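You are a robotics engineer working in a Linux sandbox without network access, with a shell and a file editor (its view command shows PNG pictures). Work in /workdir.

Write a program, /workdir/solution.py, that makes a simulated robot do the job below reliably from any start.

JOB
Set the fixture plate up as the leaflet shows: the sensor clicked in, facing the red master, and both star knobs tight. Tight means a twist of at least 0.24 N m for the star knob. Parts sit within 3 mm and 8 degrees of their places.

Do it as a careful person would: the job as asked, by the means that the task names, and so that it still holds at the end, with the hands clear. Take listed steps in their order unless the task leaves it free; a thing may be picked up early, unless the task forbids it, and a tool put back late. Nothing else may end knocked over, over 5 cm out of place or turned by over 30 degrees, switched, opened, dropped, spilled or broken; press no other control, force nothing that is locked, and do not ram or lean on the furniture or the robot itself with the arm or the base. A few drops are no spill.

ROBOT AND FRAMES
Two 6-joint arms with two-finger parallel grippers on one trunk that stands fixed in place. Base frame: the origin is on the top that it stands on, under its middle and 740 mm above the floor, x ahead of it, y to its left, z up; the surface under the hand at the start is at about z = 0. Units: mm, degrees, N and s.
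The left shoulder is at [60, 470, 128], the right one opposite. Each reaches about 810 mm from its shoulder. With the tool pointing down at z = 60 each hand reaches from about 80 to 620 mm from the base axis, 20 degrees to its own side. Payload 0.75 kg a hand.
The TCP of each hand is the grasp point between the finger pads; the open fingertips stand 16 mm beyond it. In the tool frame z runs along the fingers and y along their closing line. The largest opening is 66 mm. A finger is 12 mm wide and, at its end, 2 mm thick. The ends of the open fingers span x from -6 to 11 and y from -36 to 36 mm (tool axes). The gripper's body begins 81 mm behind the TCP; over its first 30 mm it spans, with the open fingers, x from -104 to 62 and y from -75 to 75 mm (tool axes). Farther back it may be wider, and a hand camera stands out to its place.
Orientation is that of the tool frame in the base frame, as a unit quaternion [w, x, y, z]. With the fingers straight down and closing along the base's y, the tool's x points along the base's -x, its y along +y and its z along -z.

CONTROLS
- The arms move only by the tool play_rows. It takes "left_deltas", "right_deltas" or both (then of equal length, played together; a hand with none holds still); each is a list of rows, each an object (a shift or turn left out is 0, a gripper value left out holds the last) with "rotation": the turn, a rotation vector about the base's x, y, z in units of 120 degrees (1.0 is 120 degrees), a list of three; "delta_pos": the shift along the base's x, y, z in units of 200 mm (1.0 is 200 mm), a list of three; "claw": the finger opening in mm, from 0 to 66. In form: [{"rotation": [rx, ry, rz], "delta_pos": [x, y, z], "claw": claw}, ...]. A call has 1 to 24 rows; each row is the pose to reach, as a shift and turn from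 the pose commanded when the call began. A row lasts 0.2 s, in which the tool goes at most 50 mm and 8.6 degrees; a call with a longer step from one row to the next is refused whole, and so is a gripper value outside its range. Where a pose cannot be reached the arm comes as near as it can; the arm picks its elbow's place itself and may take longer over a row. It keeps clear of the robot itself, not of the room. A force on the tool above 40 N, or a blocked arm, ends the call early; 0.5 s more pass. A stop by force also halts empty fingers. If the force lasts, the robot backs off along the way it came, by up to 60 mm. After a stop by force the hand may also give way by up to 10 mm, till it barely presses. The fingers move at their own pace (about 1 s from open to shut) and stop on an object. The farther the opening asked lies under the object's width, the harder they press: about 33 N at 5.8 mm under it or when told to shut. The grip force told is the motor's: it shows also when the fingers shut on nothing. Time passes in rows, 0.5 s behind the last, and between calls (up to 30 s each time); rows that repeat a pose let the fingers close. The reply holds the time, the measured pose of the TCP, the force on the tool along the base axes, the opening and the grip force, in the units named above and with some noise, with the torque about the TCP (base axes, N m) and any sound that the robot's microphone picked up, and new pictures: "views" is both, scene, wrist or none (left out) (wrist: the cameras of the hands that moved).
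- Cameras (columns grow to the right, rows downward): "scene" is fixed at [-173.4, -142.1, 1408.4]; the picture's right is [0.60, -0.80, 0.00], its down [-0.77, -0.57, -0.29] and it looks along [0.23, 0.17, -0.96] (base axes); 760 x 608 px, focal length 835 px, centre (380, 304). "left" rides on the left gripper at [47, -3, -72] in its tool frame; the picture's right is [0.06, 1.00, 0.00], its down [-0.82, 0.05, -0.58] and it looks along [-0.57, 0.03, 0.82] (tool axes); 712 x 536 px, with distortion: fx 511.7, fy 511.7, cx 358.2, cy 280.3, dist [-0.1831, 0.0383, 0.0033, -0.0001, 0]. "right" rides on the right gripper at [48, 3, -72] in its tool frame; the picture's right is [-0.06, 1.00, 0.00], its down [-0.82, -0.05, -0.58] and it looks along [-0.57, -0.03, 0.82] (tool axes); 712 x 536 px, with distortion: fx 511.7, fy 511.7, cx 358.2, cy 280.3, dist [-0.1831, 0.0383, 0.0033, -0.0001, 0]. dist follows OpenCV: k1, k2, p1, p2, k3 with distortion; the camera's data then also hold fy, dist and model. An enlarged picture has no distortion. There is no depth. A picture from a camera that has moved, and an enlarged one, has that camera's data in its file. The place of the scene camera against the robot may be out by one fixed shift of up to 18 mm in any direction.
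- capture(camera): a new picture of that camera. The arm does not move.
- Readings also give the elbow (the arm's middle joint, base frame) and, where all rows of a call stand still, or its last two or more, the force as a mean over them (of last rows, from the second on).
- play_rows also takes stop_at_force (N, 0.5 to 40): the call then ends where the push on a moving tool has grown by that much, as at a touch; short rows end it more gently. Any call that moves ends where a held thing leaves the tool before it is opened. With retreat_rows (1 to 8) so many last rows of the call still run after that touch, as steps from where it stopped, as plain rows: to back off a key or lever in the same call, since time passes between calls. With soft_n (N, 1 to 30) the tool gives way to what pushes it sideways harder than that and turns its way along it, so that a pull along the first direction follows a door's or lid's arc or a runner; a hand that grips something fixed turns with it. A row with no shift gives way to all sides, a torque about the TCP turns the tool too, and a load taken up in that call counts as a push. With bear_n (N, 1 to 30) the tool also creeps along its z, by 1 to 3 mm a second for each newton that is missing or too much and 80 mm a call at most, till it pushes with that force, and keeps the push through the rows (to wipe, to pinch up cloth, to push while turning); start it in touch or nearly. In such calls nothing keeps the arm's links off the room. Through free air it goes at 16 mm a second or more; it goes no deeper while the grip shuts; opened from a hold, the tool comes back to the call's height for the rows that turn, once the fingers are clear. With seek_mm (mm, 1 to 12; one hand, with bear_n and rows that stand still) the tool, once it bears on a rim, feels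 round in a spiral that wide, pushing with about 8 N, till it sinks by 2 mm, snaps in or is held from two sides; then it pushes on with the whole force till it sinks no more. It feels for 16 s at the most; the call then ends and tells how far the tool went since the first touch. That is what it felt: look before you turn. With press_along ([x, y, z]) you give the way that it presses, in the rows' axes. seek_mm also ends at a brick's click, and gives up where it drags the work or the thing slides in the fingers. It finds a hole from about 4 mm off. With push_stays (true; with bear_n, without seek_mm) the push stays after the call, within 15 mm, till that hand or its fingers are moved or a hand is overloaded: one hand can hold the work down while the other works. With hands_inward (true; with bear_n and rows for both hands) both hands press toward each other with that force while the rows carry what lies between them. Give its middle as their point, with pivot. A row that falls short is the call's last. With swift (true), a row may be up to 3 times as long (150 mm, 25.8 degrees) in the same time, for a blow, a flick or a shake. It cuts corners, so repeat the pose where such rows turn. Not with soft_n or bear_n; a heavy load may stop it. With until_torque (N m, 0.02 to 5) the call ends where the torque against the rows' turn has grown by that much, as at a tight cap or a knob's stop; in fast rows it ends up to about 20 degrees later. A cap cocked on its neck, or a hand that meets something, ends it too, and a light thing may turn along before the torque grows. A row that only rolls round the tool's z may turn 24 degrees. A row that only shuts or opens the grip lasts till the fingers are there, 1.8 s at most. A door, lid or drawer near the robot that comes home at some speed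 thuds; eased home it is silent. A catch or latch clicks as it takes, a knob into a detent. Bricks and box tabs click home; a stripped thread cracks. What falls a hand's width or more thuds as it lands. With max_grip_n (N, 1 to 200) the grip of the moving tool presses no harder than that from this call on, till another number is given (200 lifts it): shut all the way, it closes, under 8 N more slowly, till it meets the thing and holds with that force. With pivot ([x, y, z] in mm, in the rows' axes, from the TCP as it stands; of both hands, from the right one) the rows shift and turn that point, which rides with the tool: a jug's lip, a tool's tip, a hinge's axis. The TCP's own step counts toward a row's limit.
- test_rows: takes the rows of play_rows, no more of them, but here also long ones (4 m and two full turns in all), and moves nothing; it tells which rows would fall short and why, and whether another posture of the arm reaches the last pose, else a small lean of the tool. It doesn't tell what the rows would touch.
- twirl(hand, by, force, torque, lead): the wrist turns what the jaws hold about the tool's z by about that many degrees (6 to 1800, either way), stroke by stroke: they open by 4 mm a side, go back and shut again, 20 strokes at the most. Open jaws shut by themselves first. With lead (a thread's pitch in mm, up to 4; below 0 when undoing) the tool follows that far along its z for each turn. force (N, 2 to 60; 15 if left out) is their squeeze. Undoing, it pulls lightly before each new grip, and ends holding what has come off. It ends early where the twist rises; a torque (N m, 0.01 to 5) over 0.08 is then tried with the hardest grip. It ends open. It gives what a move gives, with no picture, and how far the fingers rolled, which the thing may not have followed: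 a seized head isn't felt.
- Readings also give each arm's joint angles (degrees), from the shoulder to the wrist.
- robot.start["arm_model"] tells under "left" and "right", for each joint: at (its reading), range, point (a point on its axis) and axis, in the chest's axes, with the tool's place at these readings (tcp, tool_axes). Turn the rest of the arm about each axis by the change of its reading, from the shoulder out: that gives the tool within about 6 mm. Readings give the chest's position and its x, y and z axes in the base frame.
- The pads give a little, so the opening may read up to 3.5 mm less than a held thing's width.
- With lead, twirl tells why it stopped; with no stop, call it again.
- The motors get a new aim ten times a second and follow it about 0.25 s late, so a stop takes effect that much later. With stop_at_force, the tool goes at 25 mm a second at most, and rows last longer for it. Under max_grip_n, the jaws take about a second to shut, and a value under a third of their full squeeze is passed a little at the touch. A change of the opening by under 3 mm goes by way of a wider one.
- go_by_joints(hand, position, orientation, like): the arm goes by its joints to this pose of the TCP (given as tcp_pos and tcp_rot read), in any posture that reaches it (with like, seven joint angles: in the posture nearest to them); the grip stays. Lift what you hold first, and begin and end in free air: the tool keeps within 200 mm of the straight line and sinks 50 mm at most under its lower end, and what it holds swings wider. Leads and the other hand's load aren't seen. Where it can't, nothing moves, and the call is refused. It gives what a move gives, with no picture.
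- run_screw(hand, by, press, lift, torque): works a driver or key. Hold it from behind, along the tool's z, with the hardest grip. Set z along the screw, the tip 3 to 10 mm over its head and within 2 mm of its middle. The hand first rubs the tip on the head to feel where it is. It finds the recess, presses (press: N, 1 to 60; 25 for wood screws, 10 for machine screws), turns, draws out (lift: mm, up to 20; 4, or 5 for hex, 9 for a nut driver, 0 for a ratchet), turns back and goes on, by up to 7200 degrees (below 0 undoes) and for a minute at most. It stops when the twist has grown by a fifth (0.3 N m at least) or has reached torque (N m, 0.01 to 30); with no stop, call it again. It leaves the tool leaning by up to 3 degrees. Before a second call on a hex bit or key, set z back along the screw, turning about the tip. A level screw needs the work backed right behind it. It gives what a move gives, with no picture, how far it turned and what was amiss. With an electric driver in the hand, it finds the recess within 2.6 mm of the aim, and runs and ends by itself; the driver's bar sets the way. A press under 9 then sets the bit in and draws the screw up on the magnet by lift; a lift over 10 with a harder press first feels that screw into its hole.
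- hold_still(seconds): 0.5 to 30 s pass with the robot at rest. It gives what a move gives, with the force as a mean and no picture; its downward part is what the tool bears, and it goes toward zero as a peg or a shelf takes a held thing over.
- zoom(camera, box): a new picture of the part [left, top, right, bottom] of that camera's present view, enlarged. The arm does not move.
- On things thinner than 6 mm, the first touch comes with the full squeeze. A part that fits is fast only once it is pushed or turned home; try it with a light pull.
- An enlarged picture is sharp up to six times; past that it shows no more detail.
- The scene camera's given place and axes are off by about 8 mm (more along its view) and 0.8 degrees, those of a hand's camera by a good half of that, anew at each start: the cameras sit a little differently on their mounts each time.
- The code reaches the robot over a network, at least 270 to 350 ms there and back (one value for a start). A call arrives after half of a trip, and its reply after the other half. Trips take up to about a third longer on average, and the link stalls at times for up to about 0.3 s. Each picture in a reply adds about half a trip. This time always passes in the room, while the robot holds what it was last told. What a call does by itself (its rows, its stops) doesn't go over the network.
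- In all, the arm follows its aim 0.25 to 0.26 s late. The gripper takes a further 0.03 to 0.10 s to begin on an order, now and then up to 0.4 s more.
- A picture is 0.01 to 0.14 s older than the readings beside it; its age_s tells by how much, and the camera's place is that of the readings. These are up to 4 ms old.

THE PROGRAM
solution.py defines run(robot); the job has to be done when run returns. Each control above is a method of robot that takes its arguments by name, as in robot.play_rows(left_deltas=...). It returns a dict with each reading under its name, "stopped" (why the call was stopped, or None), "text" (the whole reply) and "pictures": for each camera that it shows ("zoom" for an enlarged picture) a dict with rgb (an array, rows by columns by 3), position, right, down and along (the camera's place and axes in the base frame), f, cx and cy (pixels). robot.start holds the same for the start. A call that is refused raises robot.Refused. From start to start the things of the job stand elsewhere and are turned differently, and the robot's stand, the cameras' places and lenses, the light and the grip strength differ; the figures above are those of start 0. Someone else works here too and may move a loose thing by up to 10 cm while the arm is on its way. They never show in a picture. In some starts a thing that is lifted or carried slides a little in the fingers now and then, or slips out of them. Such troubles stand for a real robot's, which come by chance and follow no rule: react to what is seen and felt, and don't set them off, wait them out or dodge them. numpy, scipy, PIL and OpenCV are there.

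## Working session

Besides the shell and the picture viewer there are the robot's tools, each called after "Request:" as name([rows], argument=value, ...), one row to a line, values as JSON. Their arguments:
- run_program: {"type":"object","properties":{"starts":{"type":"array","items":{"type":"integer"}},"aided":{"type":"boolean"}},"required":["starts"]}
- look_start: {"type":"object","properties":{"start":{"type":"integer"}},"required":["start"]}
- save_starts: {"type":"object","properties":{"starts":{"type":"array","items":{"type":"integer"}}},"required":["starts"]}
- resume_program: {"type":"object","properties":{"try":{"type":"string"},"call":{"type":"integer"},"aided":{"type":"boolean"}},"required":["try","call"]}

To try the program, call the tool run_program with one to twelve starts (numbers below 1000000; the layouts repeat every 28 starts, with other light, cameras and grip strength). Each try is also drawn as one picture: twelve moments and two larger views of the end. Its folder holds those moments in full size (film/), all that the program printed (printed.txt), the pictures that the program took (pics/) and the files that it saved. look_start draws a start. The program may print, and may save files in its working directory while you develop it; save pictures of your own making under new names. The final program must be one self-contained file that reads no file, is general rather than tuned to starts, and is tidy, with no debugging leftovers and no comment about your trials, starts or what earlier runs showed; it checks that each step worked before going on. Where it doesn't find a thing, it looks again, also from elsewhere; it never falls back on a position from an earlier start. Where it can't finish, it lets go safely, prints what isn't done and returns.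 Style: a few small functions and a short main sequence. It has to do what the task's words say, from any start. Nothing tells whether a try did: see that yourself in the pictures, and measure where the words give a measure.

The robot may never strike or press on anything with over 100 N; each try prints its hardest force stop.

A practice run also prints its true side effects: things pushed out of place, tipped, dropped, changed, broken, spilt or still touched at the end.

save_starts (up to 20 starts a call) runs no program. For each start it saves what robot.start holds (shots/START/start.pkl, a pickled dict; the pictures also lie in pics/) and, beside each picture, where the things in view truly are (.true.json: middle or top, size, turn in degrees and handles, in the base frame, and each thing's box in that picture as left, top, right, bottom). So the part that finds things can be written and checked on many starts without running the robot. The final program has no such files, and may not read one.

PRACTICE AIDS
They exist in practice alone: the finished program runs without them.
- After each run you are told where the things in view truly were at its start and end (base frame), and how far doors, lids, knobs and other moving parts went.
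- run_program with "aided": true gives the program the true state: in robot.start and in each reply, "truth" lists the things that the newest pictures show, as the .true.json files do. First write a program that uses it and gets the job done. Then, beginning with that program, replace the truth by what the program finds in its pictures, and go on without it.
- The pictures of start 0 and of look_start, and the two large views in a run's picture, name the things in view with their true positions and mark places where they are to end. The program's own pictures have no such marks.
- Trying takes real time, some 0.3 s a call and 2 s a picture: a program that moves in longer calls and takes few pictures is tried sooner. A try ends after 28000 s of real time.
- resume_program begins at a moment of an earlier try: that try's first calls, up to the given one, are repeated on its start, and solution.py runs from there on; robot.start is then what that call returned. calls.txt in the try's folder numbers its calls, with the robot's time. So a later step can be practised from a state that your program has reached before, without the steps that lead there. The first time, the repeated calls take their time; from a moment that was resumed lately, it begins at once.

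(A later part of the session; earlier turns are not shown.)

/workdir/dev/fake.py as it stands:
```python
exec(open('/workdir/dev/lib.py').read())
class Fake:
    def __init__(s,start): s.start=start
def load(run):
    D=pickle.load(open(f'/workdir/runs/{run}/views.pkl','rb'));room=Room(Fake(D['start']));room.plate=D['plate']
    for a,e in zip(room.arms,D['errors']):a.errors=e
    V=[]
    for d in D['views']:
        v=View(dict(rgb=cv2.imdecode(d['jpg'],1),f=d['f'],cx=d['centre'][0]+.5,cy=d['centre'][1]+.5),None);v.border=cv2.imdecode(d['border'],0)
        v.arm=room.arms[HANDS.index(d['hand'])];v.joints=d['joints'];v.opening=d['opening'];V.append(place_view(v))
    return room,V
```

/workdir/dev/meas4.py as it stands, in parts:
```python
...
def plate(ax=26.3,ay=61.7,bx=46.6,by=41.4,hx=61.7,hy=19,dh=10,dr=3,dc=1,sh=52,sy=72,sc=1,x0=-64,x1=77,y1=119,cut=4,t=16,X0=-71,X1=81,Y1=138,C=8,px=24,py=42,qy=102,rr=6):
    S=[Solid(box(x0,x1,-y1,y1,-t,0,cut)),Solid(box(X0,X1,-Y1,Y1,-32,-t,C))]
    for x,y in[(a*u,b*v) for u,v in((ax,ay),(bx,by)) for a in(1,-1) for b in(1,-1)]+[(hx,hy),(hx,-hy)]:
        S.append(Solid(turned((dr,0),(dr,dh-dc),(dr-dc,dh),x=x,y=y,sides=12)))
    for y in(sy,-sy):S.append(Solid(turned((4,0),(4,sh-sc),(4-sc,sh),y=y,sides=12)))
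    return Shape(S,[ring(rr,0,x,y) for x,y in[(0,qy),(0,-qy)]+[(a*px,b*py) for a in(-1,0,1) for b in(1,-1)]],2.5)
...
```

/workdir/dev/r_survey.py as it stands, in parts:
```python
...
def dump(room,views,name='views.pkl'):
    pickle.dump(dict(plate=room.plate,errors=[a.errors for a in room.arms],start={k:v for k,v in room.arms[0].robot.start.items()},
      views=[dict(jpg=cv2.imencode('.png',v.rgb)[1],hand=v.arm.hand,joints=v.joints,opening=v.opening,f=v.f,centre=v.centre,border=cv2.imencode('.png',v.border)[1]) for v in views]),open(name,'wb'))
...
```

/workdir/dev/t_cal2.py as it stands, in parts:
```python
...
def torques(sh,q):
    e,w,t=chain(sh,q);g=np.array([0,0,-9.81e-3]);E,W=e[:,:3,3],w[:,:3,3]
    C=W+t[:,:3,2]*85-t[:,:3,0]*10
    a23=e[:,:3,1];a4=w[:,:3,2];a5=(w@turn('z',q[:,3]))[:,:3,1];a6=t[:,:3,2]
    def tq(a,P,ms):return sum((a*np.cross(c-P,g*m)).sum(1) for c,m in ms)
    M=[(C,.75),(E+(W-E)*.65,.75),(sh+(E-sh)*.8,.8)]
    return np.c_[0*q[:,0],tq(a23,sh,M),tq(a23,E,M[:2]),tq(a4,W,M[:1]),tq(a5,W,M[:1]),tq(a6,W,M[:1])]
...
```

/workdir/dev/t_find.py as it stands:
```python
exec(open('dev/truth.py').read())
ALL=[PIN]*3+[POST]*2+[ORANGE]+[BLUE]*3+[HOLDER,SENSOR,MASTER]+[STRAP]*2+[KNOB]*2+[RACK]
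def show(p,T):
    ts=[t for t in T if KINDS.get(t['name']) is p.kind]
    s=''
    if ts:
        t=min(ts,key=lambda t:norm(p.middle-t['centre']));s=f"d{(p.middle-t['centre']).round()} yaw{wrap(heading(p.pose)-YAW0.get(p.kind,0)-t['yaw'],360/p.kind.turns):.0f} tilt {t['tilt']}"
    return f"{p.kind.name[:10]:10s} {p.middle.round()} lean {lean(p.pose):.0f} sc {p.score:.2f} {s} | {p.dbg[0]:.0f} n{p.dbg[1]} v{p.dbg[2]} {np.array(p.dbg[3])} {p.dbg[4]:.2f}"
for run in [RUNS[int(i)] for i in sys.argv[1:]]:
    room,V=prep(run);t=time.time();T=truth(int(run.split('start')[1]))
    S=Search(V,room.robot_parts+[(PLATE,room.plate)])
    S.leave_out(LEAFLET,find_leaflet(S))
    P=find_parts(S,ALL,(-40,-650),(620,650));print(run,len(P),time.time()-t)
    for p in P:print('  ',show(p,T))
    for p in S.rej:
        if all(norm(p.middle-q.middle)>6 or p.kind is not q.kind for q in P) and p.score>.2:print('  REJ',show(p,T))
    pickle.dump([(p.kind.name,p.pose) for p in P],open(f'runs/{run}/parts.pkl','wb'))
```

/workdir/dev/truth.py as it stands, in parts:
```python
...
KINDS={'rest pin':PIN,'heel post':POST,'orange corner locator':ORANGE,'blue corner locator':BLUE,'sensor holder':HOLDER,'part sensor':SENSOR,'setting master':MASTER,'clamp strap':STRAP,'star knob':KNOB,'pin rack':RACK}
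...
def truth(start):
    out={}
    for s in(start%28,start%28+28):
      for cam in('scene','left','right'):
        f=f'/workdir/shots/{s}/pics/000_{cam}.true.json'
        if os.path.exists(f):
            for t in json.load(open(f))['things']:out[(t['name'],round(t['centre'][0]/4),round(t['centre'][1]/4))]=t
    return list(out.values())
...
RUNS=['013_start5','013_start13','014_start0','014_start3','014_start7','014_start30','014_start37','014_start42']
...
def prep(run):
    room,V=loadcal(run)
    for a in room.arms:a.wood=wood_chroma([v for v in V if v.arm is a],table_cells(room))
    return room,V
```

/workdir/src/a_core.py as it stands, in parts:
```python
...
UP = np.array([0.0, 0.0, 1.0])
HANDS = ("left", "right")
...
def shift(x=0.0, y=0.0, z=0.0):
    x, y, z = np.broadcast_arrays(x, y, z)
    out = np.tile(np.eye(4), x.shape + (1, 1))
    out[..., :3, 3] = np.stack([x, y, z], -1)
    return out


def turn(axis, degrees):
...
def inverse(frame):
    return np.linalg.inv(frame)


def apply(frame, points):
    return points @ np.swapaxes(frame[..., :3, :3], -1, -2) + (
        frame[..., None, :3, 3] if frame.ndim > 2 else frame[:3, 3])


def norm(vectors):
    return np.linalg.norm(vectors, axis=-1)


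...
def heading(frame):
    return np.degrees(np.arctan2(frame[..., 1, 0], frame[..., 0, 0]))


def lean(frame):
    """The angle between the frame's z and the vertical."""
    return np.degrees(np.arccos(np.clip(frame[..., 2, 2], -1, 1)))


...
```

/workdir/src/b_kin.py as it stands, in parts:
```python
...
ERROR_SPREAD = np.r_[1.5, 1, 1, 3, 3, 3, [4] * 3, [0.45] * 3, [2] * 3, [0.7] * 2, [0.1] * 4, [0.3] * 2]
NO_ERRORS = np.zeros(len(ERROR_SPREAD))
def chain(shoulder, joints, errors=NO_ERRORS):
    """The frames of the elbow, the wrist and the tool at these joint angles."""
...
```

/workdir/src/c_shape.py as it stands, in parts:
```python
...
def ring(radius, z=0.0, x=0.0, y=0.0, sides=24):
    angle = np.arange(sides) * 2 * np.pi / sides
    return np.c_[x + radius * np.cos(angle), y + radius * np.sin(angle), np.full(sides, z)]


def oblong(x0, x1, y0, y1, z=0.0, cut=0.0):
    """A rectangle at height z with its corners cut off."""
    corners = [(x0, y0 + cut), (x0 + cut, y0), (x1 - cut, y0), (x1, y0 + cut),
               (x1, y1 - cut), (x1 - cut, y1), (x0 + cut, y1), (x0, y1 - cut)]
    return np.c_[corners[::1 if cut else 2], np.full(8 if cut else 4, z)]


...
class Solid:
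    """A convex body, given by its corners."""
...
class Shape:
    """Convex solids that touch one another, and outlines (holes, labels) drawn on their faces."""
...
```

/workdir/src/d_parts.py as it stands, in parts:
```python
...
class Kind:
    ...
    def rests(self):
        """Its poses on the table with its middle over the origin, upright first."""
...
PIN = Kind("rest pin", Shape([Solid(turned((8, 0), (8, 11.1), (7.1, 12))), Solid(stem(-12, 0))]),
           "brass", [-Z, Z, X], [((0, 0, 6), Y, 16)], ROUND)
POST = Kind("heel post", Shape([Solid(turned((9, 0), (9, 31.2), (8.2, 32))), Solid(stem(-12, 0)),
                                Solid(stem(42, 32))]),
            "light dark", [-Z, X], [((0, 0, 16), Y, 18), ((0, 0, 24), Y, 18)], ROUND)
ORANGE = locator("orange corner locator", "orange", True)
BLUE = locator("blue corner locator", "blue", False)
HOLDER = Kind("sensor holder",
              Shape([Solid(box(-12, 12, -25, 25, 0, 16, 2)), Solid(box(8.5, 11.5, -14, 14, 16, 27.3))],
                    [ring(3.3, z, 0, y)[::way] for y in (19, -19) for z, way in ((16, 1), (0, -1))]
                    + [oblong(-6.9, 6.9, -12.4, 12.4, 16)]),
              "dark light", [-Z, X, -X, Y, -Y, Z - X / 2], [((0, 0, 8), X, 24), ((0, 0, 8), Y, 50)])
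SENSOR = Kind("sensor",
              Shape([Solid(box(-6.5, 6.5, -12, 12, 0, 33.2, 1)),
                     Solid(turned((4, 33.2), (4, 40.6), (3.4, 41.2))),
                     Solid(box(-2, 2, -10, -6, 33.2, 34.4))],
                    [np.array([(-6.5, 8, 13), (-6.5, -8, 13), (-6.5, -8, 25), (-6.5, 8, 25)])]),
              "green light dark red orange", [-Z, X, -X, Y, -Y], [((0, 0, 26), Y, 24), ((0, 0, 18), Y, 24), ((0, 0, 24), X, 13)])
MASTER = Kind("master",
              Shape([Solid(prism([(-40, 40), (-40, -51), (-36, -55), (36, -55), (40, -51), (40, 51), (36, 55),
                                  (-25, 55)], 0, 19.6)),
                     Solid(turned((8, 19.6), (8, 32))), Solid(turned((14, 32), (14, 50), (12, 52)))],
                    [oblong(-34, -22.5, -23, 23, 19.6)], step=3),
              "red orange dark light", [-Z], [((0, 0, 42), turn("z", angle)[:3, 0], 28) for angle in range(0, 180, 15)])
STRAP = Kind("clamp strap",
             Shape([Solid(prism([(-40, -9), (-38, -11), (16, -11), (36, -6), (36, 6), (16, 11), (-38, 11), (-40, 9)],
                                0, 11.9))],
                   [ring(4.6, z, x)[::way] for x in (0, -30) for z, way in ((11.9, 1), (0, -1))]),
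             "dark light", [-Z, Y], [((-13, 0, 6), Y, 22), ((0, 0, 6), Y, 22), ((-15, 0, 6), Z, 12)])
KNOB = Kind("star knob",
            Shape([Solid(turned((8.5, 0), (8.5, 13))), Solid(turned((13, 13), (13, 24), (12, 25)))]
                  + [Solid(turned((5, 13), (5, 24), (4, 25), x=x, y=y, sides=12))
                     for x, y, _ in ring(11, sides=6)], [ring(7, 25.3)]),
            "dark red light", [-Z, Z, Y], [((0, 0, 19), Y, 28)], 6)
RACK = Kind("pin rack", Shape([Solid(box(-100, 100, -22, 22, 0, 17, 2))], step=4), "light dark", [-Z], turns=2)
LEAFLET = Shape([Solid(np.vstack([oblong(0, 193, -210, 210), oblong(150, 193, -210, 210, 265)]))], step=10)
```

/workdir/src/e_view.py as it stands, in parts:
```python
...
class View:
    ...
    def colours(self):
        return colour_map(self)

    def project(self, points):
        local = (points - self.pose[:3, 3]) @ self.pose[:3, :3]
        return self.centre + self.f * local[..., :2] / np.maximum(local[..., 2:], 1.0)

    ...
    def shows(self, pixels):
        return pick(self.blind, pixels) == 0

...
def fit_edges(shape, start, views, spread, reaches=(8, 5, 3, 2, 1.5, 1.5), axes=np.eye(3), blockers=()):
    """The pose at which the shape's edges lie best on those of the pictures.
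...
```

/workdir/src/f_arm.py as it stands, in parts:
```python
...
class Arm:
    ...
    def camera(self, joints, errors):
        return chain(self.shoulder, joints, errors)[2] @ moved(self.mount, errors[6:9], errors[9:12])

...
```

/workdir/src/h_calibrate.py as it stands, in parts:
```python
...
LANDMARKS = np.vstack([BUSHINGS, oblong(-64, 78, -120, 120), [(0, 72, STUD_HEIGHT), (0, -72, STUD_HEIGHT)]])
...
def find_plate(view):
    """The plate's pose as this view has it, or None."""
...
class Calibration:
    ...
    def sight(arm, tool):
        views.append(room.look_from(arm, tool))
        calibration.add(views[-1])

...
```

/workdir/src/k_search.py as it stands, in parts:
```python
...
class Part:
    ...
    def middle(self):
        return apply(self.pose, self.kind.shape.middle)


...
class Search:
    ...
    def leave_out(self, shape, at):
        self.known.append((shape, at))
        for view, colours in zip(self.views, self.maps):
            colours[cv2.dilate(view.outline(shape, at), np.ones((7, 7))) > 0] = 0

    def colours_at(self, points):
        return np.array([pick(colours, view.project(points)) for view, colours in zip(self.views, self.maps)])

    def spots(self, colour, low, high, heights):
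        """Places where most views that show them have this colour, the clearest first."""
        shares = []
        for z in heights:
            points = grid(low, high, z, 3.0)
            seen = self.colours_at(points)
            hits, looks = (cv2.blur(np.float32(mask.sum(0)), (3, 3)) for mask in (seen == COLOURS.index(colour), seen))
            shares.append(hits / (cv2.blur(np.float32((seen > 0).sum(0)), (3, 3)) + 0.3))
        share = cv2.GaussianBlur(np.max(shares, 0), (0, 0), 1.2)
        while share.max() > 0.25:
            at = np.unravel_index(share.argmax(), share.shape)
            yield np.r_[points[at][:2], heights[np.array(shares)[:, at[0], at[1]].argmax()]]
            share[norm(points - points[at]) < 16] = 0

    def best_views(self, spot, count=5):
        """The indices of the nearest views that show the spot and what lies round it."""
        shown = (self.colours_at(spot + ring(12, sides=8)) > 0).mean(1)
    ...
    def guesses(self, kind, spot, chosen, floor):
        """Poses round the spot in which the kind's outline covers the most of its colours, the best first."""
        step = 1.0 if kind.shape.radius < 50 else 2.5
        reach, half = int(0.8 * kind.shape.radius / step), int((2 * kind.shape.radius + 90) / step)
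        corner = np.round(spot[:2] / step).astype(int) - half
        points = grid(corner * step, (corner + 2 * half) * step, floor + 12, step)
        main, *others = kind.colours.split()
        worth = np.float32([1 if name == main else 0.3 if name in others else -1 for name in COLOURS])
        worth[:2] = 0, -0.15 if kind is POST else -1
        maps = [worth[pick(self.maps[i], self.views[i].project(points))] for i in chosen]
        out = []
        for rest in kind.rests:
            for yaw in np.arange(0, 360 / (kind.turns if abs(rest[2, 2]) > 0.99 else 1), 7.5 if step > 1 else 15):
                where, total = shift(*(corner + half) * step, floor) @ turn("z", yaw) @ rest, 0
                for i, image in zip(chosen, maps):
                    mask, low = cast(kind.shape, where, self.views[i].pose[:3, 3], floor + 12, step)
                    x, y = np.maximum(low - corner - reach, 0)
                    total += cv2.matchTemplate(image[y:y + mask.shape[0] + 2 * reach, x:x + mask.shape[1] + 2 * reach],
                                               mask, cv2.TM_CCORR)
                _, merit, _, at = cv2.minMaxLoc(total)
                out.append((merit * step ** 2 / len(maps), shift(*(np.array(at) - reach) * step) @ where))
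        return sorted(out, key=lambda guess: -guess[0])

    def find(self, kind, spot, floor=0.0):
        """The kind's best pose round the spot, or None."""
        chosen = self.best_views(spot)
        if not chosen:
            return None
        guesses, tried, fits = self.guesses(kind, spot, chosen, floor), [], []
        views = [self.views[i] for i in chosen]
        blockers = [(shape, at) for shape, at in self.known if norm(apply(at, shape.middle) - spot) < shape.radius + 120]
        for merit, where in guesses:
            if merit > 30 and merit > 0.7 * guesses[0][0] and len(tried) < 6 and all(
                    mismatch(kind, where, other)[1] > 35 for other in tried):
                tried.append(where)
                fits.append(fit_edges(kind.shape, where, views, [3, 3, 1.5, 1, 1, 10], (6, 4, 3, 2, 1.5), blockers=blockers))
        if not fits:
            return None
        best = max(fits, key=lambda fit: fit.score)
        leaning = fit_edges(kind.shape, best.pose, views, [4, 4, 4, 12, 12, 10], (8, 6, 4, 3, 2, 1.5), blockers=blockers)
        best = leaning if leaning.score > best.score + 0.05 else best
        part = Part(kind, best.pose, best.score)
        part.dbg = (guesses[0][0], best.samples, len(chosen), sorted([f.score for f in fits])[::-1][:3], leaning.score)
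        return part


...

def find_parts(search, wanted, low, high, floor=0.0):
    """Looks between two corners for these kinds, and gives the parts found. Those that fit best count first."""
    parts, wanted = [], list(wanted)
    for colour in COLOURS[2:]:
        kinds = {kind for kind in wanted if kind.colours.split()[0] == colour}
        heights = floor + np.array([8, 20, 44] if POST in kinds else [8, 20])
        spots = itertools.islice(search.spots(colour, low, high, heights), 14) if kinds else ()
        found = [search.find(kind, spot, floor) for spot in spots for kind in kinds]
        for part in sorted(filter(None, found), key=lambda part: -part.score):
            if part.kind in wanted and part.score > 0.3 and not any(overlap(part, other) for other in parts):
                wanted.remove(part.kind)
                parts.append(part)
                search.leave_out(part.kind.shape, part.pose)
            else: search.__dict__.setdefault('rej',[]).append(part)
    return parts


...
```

```bash
cd /workdir && python3 - <<'E'
s=open('src/k_search.py').read()
a=s.index('def find_parts');s=s[:a]+'''def find_parts(search, wanted, low, high, floor=0.0):
    """Looks between two corners for these kinds, and gives the parts found."""
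    parts, wanted = [], list(wanted)
    for kind in sorted(set(wanted), key=KINDS_BY_CLARITY.index):
        heights = floor + np.array([8, 20, 44] if kind is POST else [8, 20])
        for spot in itertools.islice(search.spots(kind.colours.split()[0], low, high, heights), 25):
            part = search.find(kind, spot, floor) if kind in wanted else None
            if part and part.score > 0.45 and all(norm(part.middle - other.middle) > 12 for other in parts):
                wanted.remove(kind)
                parts.append(part)
                search.leave_out(kind.shape, part.pose)
            elif part: search.__dict__.setdefault('rej',[]).append(part)
    return parts
'''
s=s.replace('''        share = cv2.GaussianBlur(np.max(shares, 0), (0, 0), 1.2)
        while share.max() > 0.25:
            at = np.unravel_index(share.argmax(), share.shape)
            yield np.r_[points[at][:2], heights[np.array(shares)[:, at[0], at[1]].argmax()]]
            share[norm(points - points[at]) < 16] = 0
''','''        share = cv2.GaussianBlur(np.max(shares, 0), (0, 0), 1.2)
        while share.max() > 0.25:
            at = np.unravel_index(share.argmax(), share.shape)
            spot = np.r_[points[at][:2], heights[np.array(shares)[:, at[0], at[1]].argmax()]]
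            share[norm(points - points[at]) < 16] = 0
            if (self.colours_at(spot + ring(3, sides=6)) == COLOURS.index(colour)).any():
                yield spot
''')
s=s.replace('''            hits, looks = (cv2.blur(np.float32(mask.sum(0)), (3, 3)) for mask in (seen == COLOURS.index(colour), seen))
            shares.append(hits / (cv2.blur(np.float32((seen > 0).sum(0)), (3, 3)) + 0.3))''','''            shares.append((seen == COLOURS.index(colour)).sum(0) / ((seen > 0).sum(0) + 0.3))''')
s=s.replace('step = 1.0 if kind.shape.radius < 50 else 2.5','step = 1.5 if kind.shape.radius < 50 else 3.0').replace('7.5 if step > 1 else 15','7.5 if step > 2 else 15')
s=s.replace('self.guesses(kind, spot, chosen, floor), [], []','self.guesses(kind, spot, chosen[:3], floor), [], []')
open('src/k_search.py','w').write(s)
s=open('src/d_parts.py').read()
s=s.replace('LEAFLET = Shape([Solid(np.vstack([oblong(0, 193, -210, 210), oblong(150, 193, -210, 210, 265)]))], step=10)','''KINDS_BY_CLARITY = [RACK, MASTER, ORANGE, BLUE, SENSOR, PIN, STRAP, HOLDER, KNOB, POST]
LEAFLET = Shape([Solid(np.vstack([oblong(-6, 193, -212, 212), oblong(147, 193, -212, 212, 265)]))], step=10)''')
open('src/d_parts.py','w').write(s)
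s=open('dev/t_find.py').read()
s=s.replace("    for p in P:print('  ',show(p,T))","    print(' '.join(f'{p.kind.name[-5:]}:{p.score:.2f}' for p in P))\n    for p in P:\n        if lean(p.pose)>5 or p.score<.55:print('  ',show(p,T))").replace('S.rej',"S.__dict__.get('rej',[])").replace('p.score>.2:','p.score>.38 or p.kind is POST and p.score>.25:')
open('dev/t_find.py','w').write(s)
E
python3 -m cProfile -s tottime dev/t_find.py 1 | head -32 | cut -c1-220
```

```text
013_start13 17 31.91901707649231
 rack:0.84 aster:0.69 cator:0.61 cator:0.62 cator:0.65 cator:0.66 ensor:0.61 t pin:0.60 t pin:0.66 t pin:0.66 strap:0.75 strap:0.72 older:0.67  knob:0.63  knob:0.62  post:0.56  post:0.57
   sensor     [147. -70.   7.] lean 93 sc 0.61 d[-2. -3. -0.] yaw7 tilt 90 | 616 n911 v5 [0.61 0.59 0.44] 0.60
   heel post  [195. -55.   9.] lean 89 sc 0.56 d[-2. -3.  0.] yaw-5 tilt 90 | 509 n864 v5 [0.56 0.52] 0.56
         3472105 function calls (3455285 primitive calls) in 35.972 seconds

   Ordered by: internal time

   ncalls  tottime  percall  cumtime  percall filename:lineno(function)
    20616    6.533    0.000    6.533    0.000 e_view.py:40(project)
    31352    4.374    0.000    5.980    0.000 c_shape.py:59(hides)
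   115398    3.158    0.000    3.158    0.000 {method 'reduce' of 'numpy.ufunc' objects}
    15014    1.715    0.000    4.493    0.000 e_view.py:5(pick)
     3545    1.668    0.000    1.668    0.000 {matchTemplate}
    18908    1.505    0.000    1.505    0.000 _methods.py:98(_clip)
       44    1.316    0.030    2.305    0.052 j_colours.py:23(colour_map)
     2109    1.025    0.000    2.120    0.001 e_view.py:66(nearest_edges)
       88    0.953    0.011    0.953    0.011 {imdecode}
    33799    0.590    0.000    0.762    0.000 a_core.py:52(apply)
       88    0.579    0.007    0.579    0.007 j_colours.py:8(chroma)
     2109    0.536    0.000   12.227    0.006 e_view.py:83(match_edges)
    24000    0.526    0.000    1.625    0.000 _linalg.py:2623(norm)
     3504    0.483    0.000    1.232    0.000 k_search.py:22(cast)
      143    0.477    0.003   11.630    0.081 k_search.py:52(spots)
    10675    0.435    0.000    0.570    0.000 _index_tricks_impl.py:344(__getitem__)
    62898    0.430    0.000    0.430    0.000 {method 'astype' of 'numpy.ndarray' objects}
     6327    0.424    0.000    0.424    0.000 {remap}
    31480    0.371    0.000    0.371    0.000 {method 'round' of 'numpy.ndarray' objects}
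     2109    0.368    0.000    2.754    0.001 c_shape.py:88(seen_edges)
    11837    0.338    0.000    0.648    0.000 _linalg.py:557(inv)
    43950    0.296    0.000    0.428    0.000 numeric.py:1420(normalize_axis_tuple)
       22    0.286    0.013    1.102    0.050 k_search.py:44(leave_out)
```

```bash
cd /workdir && export OMP_NUM_THREADS=1 OPENBLAS_NUM_THREADS=1; (python3 dev/t_find.py 0 2 4 6 > tmp/a.txt 2>&1 & python3 dev/t_find.py 3 5 7 > tmp/b.txt 2>&1; wait); cat tmp/a.txt tmp/b.txt | cut -c1-220
```

```text
013_start5 17 47.13990259170532
 rack:0.66 aster:0.72 cator:0.64 cator:0.66 cator:0.73 cator:0.63 ensor:0.71 t pin:0.68 t pin:0.76 t pin:0.71 strap:0.80 strap:0.75 older:0.74  knob:0.66  knob:0.68  post:0.69  post:0.59
   heel post  [221.  75.  13.] lean 106 sc 0.59 d[-1.  4.  0.] yaw5 tilt 71 | 265 n852 v5 [0.31 0.28 0.22] 0.59
  REJ heel post  [223.  78.   6.] lean 90 sc 0.35 d[ 1.  7. -7.] yaw0 tilt 71 | 274 n501 v5 [0.35 0.25 0.14] 0.37
  REJ heel post  [221.  76.  10.] lean 103 sc 0.38 d[-1.  5. -3.] yaw-5 tilt 71 | 242 n706 v5 [0.28 0.24 0.18] 0.38
  REJ heel post  [222. 287.   9.] lean 90 sc 0.29 d[-60.   1. -18.] yaw1 tilt 0 | 176 n679 v5 [0.29 0.22] 0.28
  REJ heel post  [222.  75.   6.] lean 100 sc 0.42 d[ 0.  4. -7.] yaw-6 tilt 71 | 279 n651 v5 [0.35 0.29 0.27] 0.42
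014_start0 15 59.57713866233826
 rack:0.59 aster:0.70 cator:0.62 cator:0.61 cator:0.63 ensor:0.48 t pin:0.60 t pin:0.65 t pin:0.46 strap:0.67 strap:0.73 older:0.56  knob:0.64  knob:0.62  post:0.55
   orange cor [375. 227.   9.] lean 179 sc 0.62 d[10. -5. -3.] yaw89 tilt 0 | 1185 n1050 v5 [0.62 0.6  0.25] 0.62
   sensor     [268. 427.  18.] lean 1 sc 0.48 d[16. -2. -3.] yaw0 tilt 0 | 299 n1191 v5 [0.48 0.42] 0.49
   rest pin   [315. 326.  15.] lean 5 sc 0.46 d[15. -2.  3.] yaw-5 tilt 0 | 75 n372 v5 [0.35] 0.46
  REJ pin rack   [240. 280.   9.] lean 1 sc 0.43 d[ 10. -10.   0.] yaw-0 tilt 0 | 1238 n350 v5 [0.43 0.11 0.08] 0.45
  REJ blue corne [416. 312.  12.] lean 178 sc 0.39 d[13. -3. -0.] yaw89 tilt 0 | 834 n1139 v5 [0.39 0.37 0.21] 0.38
  REJ blue corne [416. 310.  11.] lean 1 sc 0.39 d[13. -5. -1.] yaw-2 tilt 0 | 808 n1145 v5 [0.39 0.35 0.25] 0.38
  REJ blue corne [416. 310.  11.] lean 0 sc 0.40 d[13. -5. -1.] yaw-2 tilt 0 | 802 n1137 v5 [0.4  0.38] 0.40
  REJ blue corne [414. 310.  12.] lean 1 sc 0.43 d[11. -5. -0.] yaw-1 tilt 0 | 694 n1140 v5 [0.43 0.38 0.23] 0.42
  REJ heel post  [160. 333.  26.] lean 1 sc 0.36 d[16.  1. -1.] yaw-7 tilt 0 | 241 n874 v5 [0.36 0.13 0.11] 0.39
  REJ heel post  [160. 332.  29.] lean 0 sc 0.40 d[16. -0.  2.] yaw1 tilt 0 | 213 n871 v5 [0.4] 0.42
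  REJ heel post  [160. 330.  24.] lean 8 sc 0.27 d[16. -2. -3.] yaw6 tilt 0 | 102 n929 v5 [0.17 0.17 0.16] 0.27
  REJ heel post  [265. 291.   8.] lean 97 sc 0.31 d[121. -41. -19.] yaw-4 tilt 0 | 132 n72 v1 [0.18 0.14] 0.31
014_start7 17 35.650718450546265
 rack:0.55 aster:0.62 cator:0.57 cator:0.56 cator:0.62 cator:0.60 ensor:0.61 t pin:0.74 t pin:0.67 t pin:0.67 strap:0.72 strap:0.65 older:0.67  knob:0.51  knob:0.53  post:0.54  post:0.62
   pin rack   [226. 284.  10.] lean 0 sc 0.55  | 3099 n491 v5 [0.55] 0.52
   rest pin   [266. 192.  12.] lean 179 sc 0.74 d[-2.  5. -0.] yaw-3 tilt 180 | 272 n511 v5 [0.74 0.37 0.33] 0.74
   star knob  [ 303. -243.   11.] lean 0 sc 0.51 d[ 5.  5. -2.] yaw1 tilt 0 | 256 n853 v5 [0.51 0.21 0.19] 0.51
   star knob  [ 205. -308.   11.] lean 0 sc 0.53 d[ 7.  4. -2.] yaw1 tilt 0 | 191 n1024 v5 [0.53 0.29 0.27] 0.53
   heel post  [215.  69.  26.] lean 0 sc 0.54 d[-1.  4. -1.] yaw1 tilt 0 | 318 n815 v5 [0.54 0.11 0.1 ] 0.54
014_start37 17 45.090609312057495
 rack:0.49 aster:0.68 cator:0.61 cator:0.64 cator:0.60 cator:0.57 ensor:0.65 t pin:0.71 t pin:0.70 t pin:0.62 strap:0.82 strap:0.71 older:0.72  knob:0.58  knob:0.63  post:0.57  post:0.54
   pin rack   [228. 305.   9.] lean 1 sc 0.49  | 2638 n394 v5 [0.49] 0.51
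   blue corne [298. 336.  10.] lean 179 sc 0.57 d[-2. -0. -2.] yaw90 tilt 0 | 989 n930 v5 [0.57 0.56 0.2 ] 0.56
   heel post  [415. 324.  26.] lean 0 sc 0.54 d[-2. -2. -1.] yaw6 tilt 0 | 244 n819 v5 [0.54] 0.54
014_start3 17 38.23523759841919
 rack:0.50 aster:0.66 cator:0.65 cator:0.45 cator:0.62 cator:0.51 ensor:0.59 t pin:0.59 t pin:0.68 t pin:0.60 strap:0.67 strap:0.67 older:0.72  knob:0.58  knob:0.62  post:0.56  post:0.62
   pin rack   [239. 340.   8.] lean 0 sc 0.50 d[-2.  1. -1.] yaw2 tilt 0 | 1978 n337 v5 [0.5] 0.49
   blue corne [463.  17.   9.] lean 180 sc 0.45 d[ 4. 12. -3.] yaw92 tilt 0 | 1174 n1064 v5 [0.45 0.45 0.18] 0.45
   blue corne [398. 493.  13.] lean 0 sc 0.51 d[-7. 10.  1.] yaw2 tilt 0 | 866 n935 v4 [0.51 0.5 ] 0.52
   heel post  [243. 217.  11.] lean 101 sc 0.56 d[ 1.  6. -1.] yaw5 tilt 78 | 423 n782 v5 [0.44 0.41 0.21] 0.56
014_start30 17 35.63660502433777
 rack:0.72 aster:0.67 cator:0.61 cator:0.70 cator:0.67 cator:0.65 ensor:0.68 t pin:0.52 t pin:0.63 t pin:0.64 strap:0.74 strap:0.69 older:0.67  knob:0.64  knob:0.61  post:0.64  post:0.70
   rest pin   [211.  26.  12.] lean 0 sc 0.52 d[-3.  2. -0.] yaw3 tilt 0 | 161 n323 v5 [0.52 0.18] 0.53
014_start42 17 37.06608819961548
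 rack:0.77 aster:0.73 cator:0.63 cator:0.66 cator:0.68 cator:0.70 ensor:0.68 t pin:0.72 t pin:0.68 t pin:0.68 strap:0.80 strap:0.76 older:0.69  knob:0.58  knob:0.61  post:0.66  post:0.64
   rest pin   [394. 298.  12.] lean 180 sc 0.68 d[ 2. -1. -0.] yaw-7 tilt 180 | 220 n490 v5 [0.68 0.34 0.3 ] 0.68
```

```bash
cd /workdir && cat > dev/t_ba.py <<'E'
exec(open('dev/truth.py').read())
NAME={k.name:k for k in KINDS_BY_CLARITY}
def sightings(run):
    f=f'runs/{run}/sight.pkl'
    if os.path.exists(f):return pickle.load(open(f,'rb'))
    room,V=prep(run);P=[Part(NAME[n],T) for n,T in pickle.load(open(f'runs/{run}/parts.pkl','rb'))]
    out=[]
    for i,v in enumerate(V):
        pl=find_plate(v) if i<24 else None
        if pl is not None:
            pts=apply(pl,LANDMARKS);loc=apply(inverse(v.pose),pts)
            for k in np.nonzero(v.shows(v.project(pts)))[0]:out.append((HANDS.index(v.arm.hand),v.joints,-1,LANDMARKS[k],loc[k,:2]/loc[k,2],i))
        for j,p in enumerate(P):
            if p.kind is RACK or lean(p.pose)>5 or not v.shows(v.project(apply(p.pose,p.kind.shape.corners))).all():continue
            ft=fit_edges(p.kind.shape,p.pose,[v],[5,5,.5,.3,.3,2],(14,10,6,3,2,1.5))
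            if ft.score>.5:
                loc=apply(inverse(v.pose)@ft.pose,p.kind.shape.middle);out.append((HANDS.index(v.arm.hand),v.joints,j,p.kind.shape.middle*[0,0,1],loc[:2]/loc[2],i))
    pickle.dump(out,open(f,'wb'));return out
def flexed(q,f):
    a2=np.radians(q[:,1]);a3=a2+np.radians(q[:,2]);d=np.zeros_like(q)
    tool=chain(np.zeros(3),q)[2];az=np.radians(q[:,0]);tz=tool[:,0,2]*np.cos(az)+tool[:,1,2]*np.sin(az)
    t3=np.sin(a3)+.3*tz;t2=t3+1.6*np.sin(a2+.196)
    d[:,1]=f[0]*(t2-2);d[:,2]=f[1]*(t3-1);d[:,4]=f[2]*tz*np.cos(np.radians(q[:,3]))
    return q+d
for run in [RUNS[int(i)] for i in sys.argv[1:]]:
    S=sightings(run);room,V=load(run);P=[Part(NAME[n],T) for n,T in pickle.load(open(f'runs/{run}/parts.pkl','rb'))]
    h,q,j,pt,seen,vi=map(np.array,zip(*S));T=truth(int(run.split('start')[1]));n=len(NO_ERRORS)
    def res(x,flex):
        pl=shift(x[0],x[1],32)@turn('z',x[2]);E=x[3:3+2*n].reshape(2,n);F=x[3+2*n:9+2*n].reshape(2,3);XY=np.c_[x[9+2*n:].reshape(-1,2),np.zeros(len(P))]
        w=np.where((j<0)[:,None],apply(pl,pt),XY[j]+pt);r=np.zeros((len(w),2))
        for k,a in enumerate(room.arms):
            m=h==k;C=a.camera(flexed(q[m],F[k]*flex),E[k]);loc=np.einsum('ni,nij->nj',w[m]-C[:,:3,3],C[:,:3,:3]);r[m]=1000*(loc[:,:2]/loc[:,2:]-seen[m])
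        return np.r_[r.ravel(),(E/ERROR_SPREAD).ravel(),F.ravel()/.5,(XY[:,:2]-[p.middle[:2] for p in P]).ravel()/50]
    x0=np.r_[room.plate[:2,3],heading(room.plate),room.arms[0].errors,room.arms[1].errors,np.zeros(6),np.ravel([p.middle[:2] for p in P])]
    print(run,(j>=0).sum())
    for flex in (None,0,1):
        x=x0 if flex is None else least_squares(res,x0,args=(flex,),loss='soft_l1',f_scale=2,max_nfev=25).x
        r=res(x,flex or 0)[:2*len(j)].reshape(-1,2);XY=x[9+2*n:].reshape(-1,2)
        d=np.array([min((np.array(t['centre'][:2])-c for t in T if KINDS.get(t['name']) is p.kind),key=norm) for p,c in zip(P,XY) if p.kind is not RACK])
        print('  ',flex,'plate',np.sqrt((r[j<0]**2).mean()).round(2),'parts',np.sqrt((r[j>=0]**2).mean()).round(2),np.median(norm(r[j>=0])).round(2),'truth',d.mean(0),d.std(0),'flex',x[3+2*n:9+2*n])
E
export OMP_NUM_THREADS=1 OPENBLAS_NUM_THREADS=1; (python3 dev/t_ba.py 0 2 4 6 > tmp/a.txt 2>&1 & python3 dev/t_ba.py 1 3 5 7 > tmp/b.txt 2>&1; wait); cat tmp/a.txt tmp/b.txt | cut -c1-220
```

```text
013_start5 101
   None plate 0.4 parts 7.8 0.96 truth [ 0.73 -4.25] [1.28 0.82] flex [0. 0. 0. 0. 0. 0.]
   0 plate 0.45 parts 5.57 0.98 truth [ 0.07 -4.19] [2.41 2.2 ] flex [-0.  0. -0.  0. -0.  0.]
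   1 plate 0.45 parts 5.52 1.03 truth [-0.07 -4.14] [2.39 2.17] flex [-0.01  0.33 -0.05 -0.04 -0.06  0.04]
014_start0 78
   None plate 2.04 parts 9.43 3.06 truth [-8.69  3.03] [4.28 1.9 ] flex [0. 0. 0. 0. 0. 0.]
   0 plate 2.18 parts 6.94 4.6 truth [-10.23   3.99] [4.47 3.23] flex [-0.  0.  0.  0. -0. -0.]
   1 plate 2.12 parts 6.65 2.92 truth [-9.95  4.35] [3.98 3.35] flex [-0.55 -0.2  -0.1   0.03  0.11 -0.03]
014_start7 92
   None plate 0.55 parts 7.01 1.5 truth [ 0.5  -4.42] [4.29 1.87] flex [0. 0. 0. 0. 0. 0.]
   0 plate 0.6 parts 5.47 1.02 truth [ 0.57 -4.11] [3.76 2.33] flex [-0.  0.  0.  0. -0. -0.]
   1 plate 0.57 parts 5.47 1.02 truth [ 0.67 -4.22] [3.84 2.38] flex [ 0.08 -0.19 -0.06 -0.03 -0.27  0.07]
014_start37 85
   None plate 0.53 parts 6.83 1.15 truth [3.42 0.11] [1.4  0.91] flex [0. 0. 0. 0. 0. 0.]
   0 plate 0.58 parts 5.42 1.18 truth [3.44 0.8 ] [2.08 2.18] flex [-0.  0.  0. -0.  0.  0.]
   1 plate 0.54 parts 5.33 1.18 truth [3.53 1.22] [2.23 2.17] flex [ 0.03  0.06  0.06  0.12  0.09 -0.14]
013_start13 86
   None plate 0.47 parts 7.71 1.2 truth [2.74 2.77] [0.76 0.46] flex [0. 0. 0. 0. 0. 0.]
   0 plate 0.61 parts 5.51 0.97 truth [2.53 2.21] [1.63 1.64] flex [ 0.  0. -0.  0. -0.  0.]
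   1 plate 0.58 parts 5.52 0.91 truth [2.59 2.33] [1.59 1.59] flex [-0.04  0.14 -0.01  0.08  0.08 -0.03]
014_start3 86
   None plate 0.86 parts 9.69 3.9 truth [-2.75 -6.86] [5.72 3.01] flex [0. 0. 0. 0. 0. 0.]
   0 plate 0.96 parts 6.65 2.28 truth [-2.15 -6.35] [5.69 3.42] flex [ 0. -0. -0.  0. -0.  0.]
   1 plate 0.9 parts 6.54 1.79 truth [-2.11 -6.05] [5.41 3.44] flex [ 0.02 -0.01  0.12 -0.04 -0.57 -0.08]
014_start30 79
   None plate 0.42 parts 7.51 1.27 truth [ 3.86 -3.05] [2.76 1.55] flex [0. 0. 0. 0. 0. 0.]
   0 plate 0.55 parts 5.63 1.18 truth [ 3.16 -1.84] [2.88 1.95] flex [ 0.  0. -0.  0.  0.  0.]
   1 plate 0.54 parts 5.36 1.22 truth [ 3.12 -2.03] [2.85 2.01] flex [-0.15 -0.44  0.23 -0.11  0.01  0.01]
014_start42 97
   None plate 0.47 parts 9.59 1.31 truth [-0.4   0.95] [1.19 0.53] flex [0. 0. 0. 0. 0. 0.]
   0 plate 0.53 parts 6.31 1.04 truth [-0.69  0.55] [2.28 1.47] flex [ 0.  0.  0.  0. -0.  0.]
   1 plate 0.53 parts 6.31 1.01 truth [-0.73  0.54] [2.28 1.47] flex [ 0.    0.19 -0.03 -0.01  0.03  0.01]
```

```bash
cd /workdir && python3 - <<'E'
s=open('dev/t_ba.py').read()
s=s.replace("    def res(x,flex):","    for k,p in enumerate(P):pt[j==k]=[0,0,apply(p.kind.rests[0],p.kind.shape.middle)[2]]\n    def res(x,flex):")
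s+="""    if run[-6:] in('start0','start3'):print(' '.join(f'{i}{"LR"[h[vi==i][0]]}:{np.sqrt((r[vi==i]**2).mean()):.1f}' for i in np.unique(vi)))
"""
open('dev/t_ba.py','w').write(s)
E
export OMP_NUM_THREADS=1 OPENBLAS_NUM_THREADS=1; (python3 dev/t_ba.py 0 2 4 > tmp/a.txt 2>&1 & python3 dev/t_ba.py 3 5 > tmp/b.txt 2>&1; wait); cat tmp/a.txt tmp/b.txt | cut -c1-420
```

```text
013_start5 101
   None plate 0.4 parts 0.68 0.65 truth [ 0.73 -4.25] [1.28 0.82] flex [0. 0. 0. 0. 0. 0.]
   0 plate 0.41 parts 0.49 0.56 truth [ 0.5  -4.32] [1.36 0.84] flex [ 0.  0. -0. -0. -0.  0.]
   1 plate 0.4 parts 0.49 0.54 truth [ 0.48 -4.34] [1.36 0.83] flex [-0.    0.03 -0.   -0.02 -0.07  0.05]
014_start0 78
   None plate 2.04 parts 3.06 1.1 truth [-8.69  3.03] [4.28 1.9 ] flex [0. 0. 0. 0. 0. 0.]
   0 plate 2.15 parts 2.07 0.82 truth [-9.22  3.61] [4.04 2.04] flex [-0. -0. -0. -0. -0.  0.]
   1 plate 2.04 parts 2.05 0.82 truth [-8.97  3.57] [3.84 1.95] flex [ 0.14 -0.32 -0.13  0.04  0.05 -0.02]
0L:0.8 1L:1.0 2L:0.9 3L:0.8 4L:0.4 5L:0.5 6L:9.0 7L:1.3 8L:1.0 9L:0.5 10L:0.6 11L:1.2 12R:0.4 13R:0.5 14R:0.4 15R:0.2 16R:0.2 17R:0.4 18R:0.2 19R:0.3 20R:0.3 21R:0.4 22R:0.6 23R:0.2 24R:0.3 26R:0.2 27R:0.1 30R:0.2 33R:0.3 34R:0.7 35L:4.7 37L:1.4 38L:2.2 39L:1.6 41L:1.2 42L:2.0 43L:0.7
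014_start7 92
   None plate 0.55 parts 1.27 1.27 truth [ 0.5  -4.42] [4.29 1.87] flex [0. 0. 0. 0. 0. 0.]
   0 plate 0.58 parts 0.65 0.77 truth [ 0.88 -3.99] [4.   1.86] flex [ 0. -0. -0.  0.  0. -0.]
   1 plate 0.54 parts 0.65 0.78 truth [ 0.99 -4.11] [4.1  1.84] flex [ 0.07 -0.22 -0.04 -0.   -0.34  0.09]
014_start3 86
   None plate 0.86 parts 1.74 1.37 truth [-2.75 -6.86] [5.72 3.01] flex [0. 0. 0. 0. 0. 0.]
   0 plate 0.93 parts 1.15 1.05 truth [-2.32 -6.24] [5.44 3.07] flex [-0. -0. -0.  0.  0. -0.]
   1 plate 0.85 parts 0.99 0.98 truth [-2.15 -6.06] [5.22 3.05] flex [-0.   -0.2   0.11  0.01 -0.61 -0.06]
0L:0.5 1L:0.5 2L:0.3 3L:0.3 4L:0.4 5L:0.4 6L:0.5 7L:0.7 8L:0.7 9L:0.4 10L:0.5 11L:0.5 12R:0.8 13R:1.5 14R:1.1 15R:0.7 16R:0.6 17R:0.8 18R:0.6 19R:0.9 20R:2.7 21R:0.5 22R:0.5 23R:0.7 24R:2.4 25R:2.6 30R:0.9 32R:1.3 33R:1.4 34R:1.2 35R:0.7 36L:1.0 37L:0.2 38L:0.3 39L:0.4 40L:0.5 41L:0.9 42L:1.2 44L:1.1 45L:0.2
014_start30 79
   None plate 0.42 parts 1.07 0.87 truth [ 3.86 -3.05] [2.76 1.55] flex [0. 0. 0. 0. 0. 0.]
   0 plate 0.45 parts 0.61 0.49 truth [ 3.49 -3.02] [2.8 1.5] flex [-0.  0.  0. -0.  0. -0.]
   1 plate 0.41 parts 0.61 0.51 truth [ 3.51 -2.96] [2.72 1.53] flex [ 0.03 -0.1   0.11 -0.02 -0.04 -0.02]
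```

```bash
cd /workdir && python3 - <<'E'
s=open('dev/t_ba.py').read()
s=s[:s.index("    print(run,(j>=0).sum())")]+'''    x=least_squares(res,x0,args=(0,),loss='cauchy',f_scale=1,max_nfev=40).x
    r=res(x,0)[:2*len(j)].reshape(-1,2);q0=q.copy();print(run)
    for i in np.unique(vi):
        m=vi==i;e=np.sqrt((r[m]**2).mean())
        if e>1.3:
            out=[]
            for k in range(6):
                q[m,k]+=.1;J=(res(x,0)[:2*len(j)].reshape(-1,2)[m]-r[m]).ravel()*10;q[:]=q0
                d=-J@r[m].ravel()/(J@J);out.append(f'{d:5.2f}({np.sqrt(((r[m].ravel()+J*d)**2).mean()):.1f})')
            print(i,'LR'[h[m][0]],m.sum(),f'{e:.1f}',q[m][0].round(),*out,'prev',V[i-1].joints.round())
'''
open('dev/t_ba2.py','w').write(s)
E
export OMP_NUM_THREADS=1 OPENBLAS_NUM_THREADS=1; (python3 dev/t_ba2.py 2 4 6 > tmp/a.txt 2>&1 & python3 dev/t_ba2.py 3 5 1 > tmp/b.txt 2>&1; wait); cat tmp/a.txt tmp/b.txt | tr -s ' '| cut -c1-420
```

```text
014_start0
6 L 15 11.0 [ -36. 43. 38. -48. 106. -111.] 0.29(8.6) 0.61(8.7) 0.62(8.0) 0.52(6.5) 0.40(8.4) -0.31(10.9) prev [ -71. 22. 69. 9. 78. -156.]
35 L 5 5.2 [-21. -32. 105. -39. 113. -73.] -0.29(4.3) -0.36(4.7) -0.08(5.1) -0.25(3.1) -0.05(5.2) 0.25(4.8) prev [ 26. 8. 77. -25. 83. -89.]
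37 L 3 3.0 [ 13. -17. 96. -22. 80. -148.] -0.09(2.9) -0.39(2.4) -0.02(3.0) -0.04(2.9) 0.05(2.9) 0.02(3.0) prev [ -90. -25. 98. -25. 101. -112.]
38 L 2 4.4 [ 74. -23. 109. -24. 108. -107.] -0.67(1.3) 1.29(2.5) 0.32(2.4) -0.11(3.8) 0.21(2.1) -0.24(4.2) prev [ 13. -17. 96. -22. 80. -148.]
42 L 1 3.7 [-44. 22. 55. 24. 98. 144.] 0.35(1.7) -1.15(2.9) 0.31(2.7) 0.25(2.0) 0.11(3.3) 0.43(0.4) prev [ 27. -20. 97. 17. 113. 118.]
43 L 2 2.0 [-53. -3. 95. 29. 63. 127.] -0.10(0.8) -0.10(1.7) -0.06(1.7) -0.11(1.2) -0.09(1.3) -0.38(0.9) prev [-44. 22. 55. 24. 98. 144.]
014_start7
35 R 2 1.3 [101. -27. 105. -28. 115. -74.] 0.02(1.3) 0.25(0.8) 0.07(0.9) 0.04(1.1) 0.06(0.9) -0.40(0.1) prev [ 124. -16. 103. -30. 72. -157.]
014_start37
20 R 12 1.6 [ 67. -4. 117. -13. 22. -152.] 0.05(0.5) -0.02(1.5) -0.01(1.6) 0.13(0.7) -0.03(1.5) 0.17(1.4) prev [ 80. -1. 119. -55. 34. -112.]
014_start3
13 R 16 1.9 [ 61. 37. 37. 6. 111. 16.] 0.04(1.6) 0.07(1.4) 0.08(1.2) 0.05(1.7) 0.09(1.1) -0.04(1.9) prev [ 55. 25. 46. 22. 103. 53.]
19 R 10 1.4 [ 46. 22. 83. 41. 65. 107.] -0.04(0.4) 0.04(1.2) 0.01(1.4) -0.07(0.5) -0.02(1.3) -0.10(1.3) prev [ 57. 34. 52. 8. 80. -153.]
20 R 13 5.1 [ 42. 45. 36. 42. 101. 106.] -0.13(3.7) 0.27(3.0) 0.21(3.9) -0.26(2.1) 0.13(4.5) 0.27(4.9) prev [ 46. 22. 83. 41. 65. 107.]
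24 R 2 2.1 [106. -16. 102. 0. 69. 154.] 0.05(2.0) 0.27(1.7) 0.00(2.1) 0.07(1.8) -0.05(2.0) 0.11(1.8) prev [ 57. 1. 114. 24. 24. 163.]
33 R 3 3.6 [105. -31. 107. -36. 112. -73.] -0.10(3.4) 0.62(1.6) 0.23(1.7) 0.09(3.2) 0.20(1.7) -0.43(2.7) prev [ 22. 7. 70. 23. 115. 36.]
34 R 1 2.2 [ 118. -44. 130. -23. 67. -154.] 0.25(0.1) -0.05(2.2) -0.04(2.2) 0.13(0.8) -0.06(2.0) 0.39(0.0) prev [105. -31. 107. -36. 112. -73.]
44 L 2 1.5 [ 81. -46. 117. -29. 88. -136.] 0.15(1.1) -0.11(1.5) -0.03(1.5) 0.09(0.7) -0.03(1.5) 0.15(1.1) prev [ 72. -50. 129. -18. 87. -118.]
014_start30
39 L 4 1.4 [-135. -48. 123. 34. 75. 146.] -0.06(1.2) 0.09(1.3) 0.02(1.3) -0.03(1.2) -0.00(1.4) 0.03(1.3) prev [-26. 13. 55. 1. 85. 152.]
43 L 4 2.3 [ -92. -43. 112. -9. 75. -147.] -0.21(0.9) 0.05(2.3) 0.00(2.3) -0.12(1.3) -0.01(2.3) -0.03(2.3) prev [ -2. 18. 56. -27. 106. -91.]
013_start13
```

```bash
cd /workdir && python3 - <<'E'
s=open('dev/t_ba.py').read()
a=s.index('def flexed');b=s.index('for run in')
s=s[:a]+'''def torques(q,cx):
    el,wr,tool=chain(np.zeros(3),q);com=apply(tool,np.array([[cx,0,-110.]]))[:,0]
    ay=el[:,:3,1];w5=(wr@turn('z',q[:,3]))[:,:3,1];g=-UP
    def t(ax,at,ms):return sum(m*(np.cross(p-at,g)*ax).sum(1) for m,p in ms)/100
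    E,W=el[:,:3,3],wr[:,:3,3];G=[(.7,com)];F=G+[(.6,(E+W)/2+.2*(W-E))];U=F+[(.8,E*.6)]
    return np.c_[t(ay,0,U)/5,t(ay,E,F)/3,t(wr[:,:3,2],W,G)*2,t(w5,W,G)*2,t(tool[:,:3,2],W,G)*10]
def flexed(q,f,mode):
    if not mode:return q
    t=torques(q,-10);d=np.zeros_like(q)
    if mode&1:d[:,1:]+=f[:5]*(t-t.mean(0))
    if mode&2:d[:,1:]+=f[5:]*np.tanh(t*10)
    return q+d
'''+s[b:]
s=s.replace('9+2*n','23+2*n').replace('.reshape(2,3)','.reshape(2,10)').replace('F[k]*flex','F[k],flex').replace('np.zeros(6)','np.zeros(20)').replace('(None,0,1)','(0,1,2)').replace("'truth',d.mean(0),d.std(0),","")
s=s.replace("    if run[-6:]","        if 0 and run[-6:]")
open('dev/t_ba3.py','w').write(s)
E
export OMP_NUM_THREADS=1 OPENBLAS_NUM_THREADS=1; (python3 dev/t_ba3.py 2 4 > tmp/a.txt 2>&1 & python3 dev/t_ba3.py 3 5 > tmp/b.txt 2>&1; wait); cat tmp/a.txt tmp/b.txt | tr -s ' '| cut -c1-420; grep -n "" runs/014_start0/calls.txt | sed -n 14,22p | cut -c1-250
```

```text
014_start0 78
 0 plate 2.15 parts 2.07 0.82 flex [ 0. 0. 0. 0. 0. -0. -0. 0. 0. 0. 0. 0. -0. 0. -0. 0. -0. 0. 0. -0.]
 1 plate 2.02 parts 2.02 0.75 flex [ 0.14 -0.28 0.15 -0.09 -0.36 0. 0. -0. -0. -0. 0.04 0.11 0.04 -0.02 0.07 0. 0. 0. -0. 0. ]
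 2 plate 1.88 parts 2.0 0.76 flex [-0. 0. -0. 0. 0. 0.14 -0.1 -0.03 -0.06 -0.02 -0. 0. 0. 0. -0. 0.05 0.01 0.03 0.01 -0. ]
014_start7 92
 0 plate 0.58 parts 0.65 0.77 flex [ 0. 0. 0. -0. -0. -0. -0. -0. 0. -0. -0. 0. 0. -0. -0. -0. 0. 0. 0. -0.]
 1 plate 0.55 parts 0.63 0.75 flex [ 0.09 -0.02 0. -0.06 -0. 0. -0. -0. -0. -0. 0.05 -0.41 0.12 0.14 -0.08 0. 0. 0. -0. -0. ]
 2 plate 0.58 parts 0.62 0.7 flex [ 0. -0. -0. 0. 0. 0.03 -0.04 -0.01 -0. 0.01 -0. 0. -0. -0. -0. 0.01 -0.02 -0.01 -0.01 -0.02]
014_start3 86
 0 plate 0.93 parts 1.15 1.05 flex [ 0. 0. -0. -0. 0. 0. -0. 0. 0. -0. -0. -0. 0. -0. -0. -0. -0. -0. 0. -0.]
 1 plate 0.85 parts 0.96 0.96 flex [ 0.03 -0.09 0.01 0.05 0. 0. -0. -0. 0. 0. -0.09 -0.74 -0.04 -0.1 -0.3 0. 0. -0. -0. -0. ]
 2 plate 0.79 parts 1.13 1.01 flex [-0. -0. -0. 0. 0. 0.1 -0.03 -0.01 0. 0.01 0. -0. -0. -0. 0. -0.16 -0.17 -0.09 -0.05 -0.02]
014_start30 79
 0 plate 0.45 parts 0.61 0.49 flex [ 0. -0. 0. 0. 0. -0. 0. -0. -0. -0. 0. 0. 0. -0. 0. -0. 0. 0. 0. -0.]
 1 plate 0.41 parts 0.62 0.54 flex [ 0.08 0.02 0.01 0.08 -0.07 0. -0. -0. 0. -0. -0.02 -0.01 -0.01 -0.04 -0.05 0. -0. 0. -0. 0. ]
 2 plate 0.43 parts 0.58 0.54 flex [-0. 0. -0. -0. -0. -0.38 -0.02 -0.01 0.02 -0.02 -0. 0. 0. -0. -0. -0.1 -0.03 0. -0.02 -0.01]
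14:14 33.6 s play_rows
15:15 37.1 s play_rows
16:16 38.2 s play_rows
17:17 44.7 s play_rows
18:18 50.0 s play_rows
19:19 51.0 s play_rows
20:20 54.2 s play_rows
21:21 55.2 s play_rows
22:22 59.0 s play_rows
```

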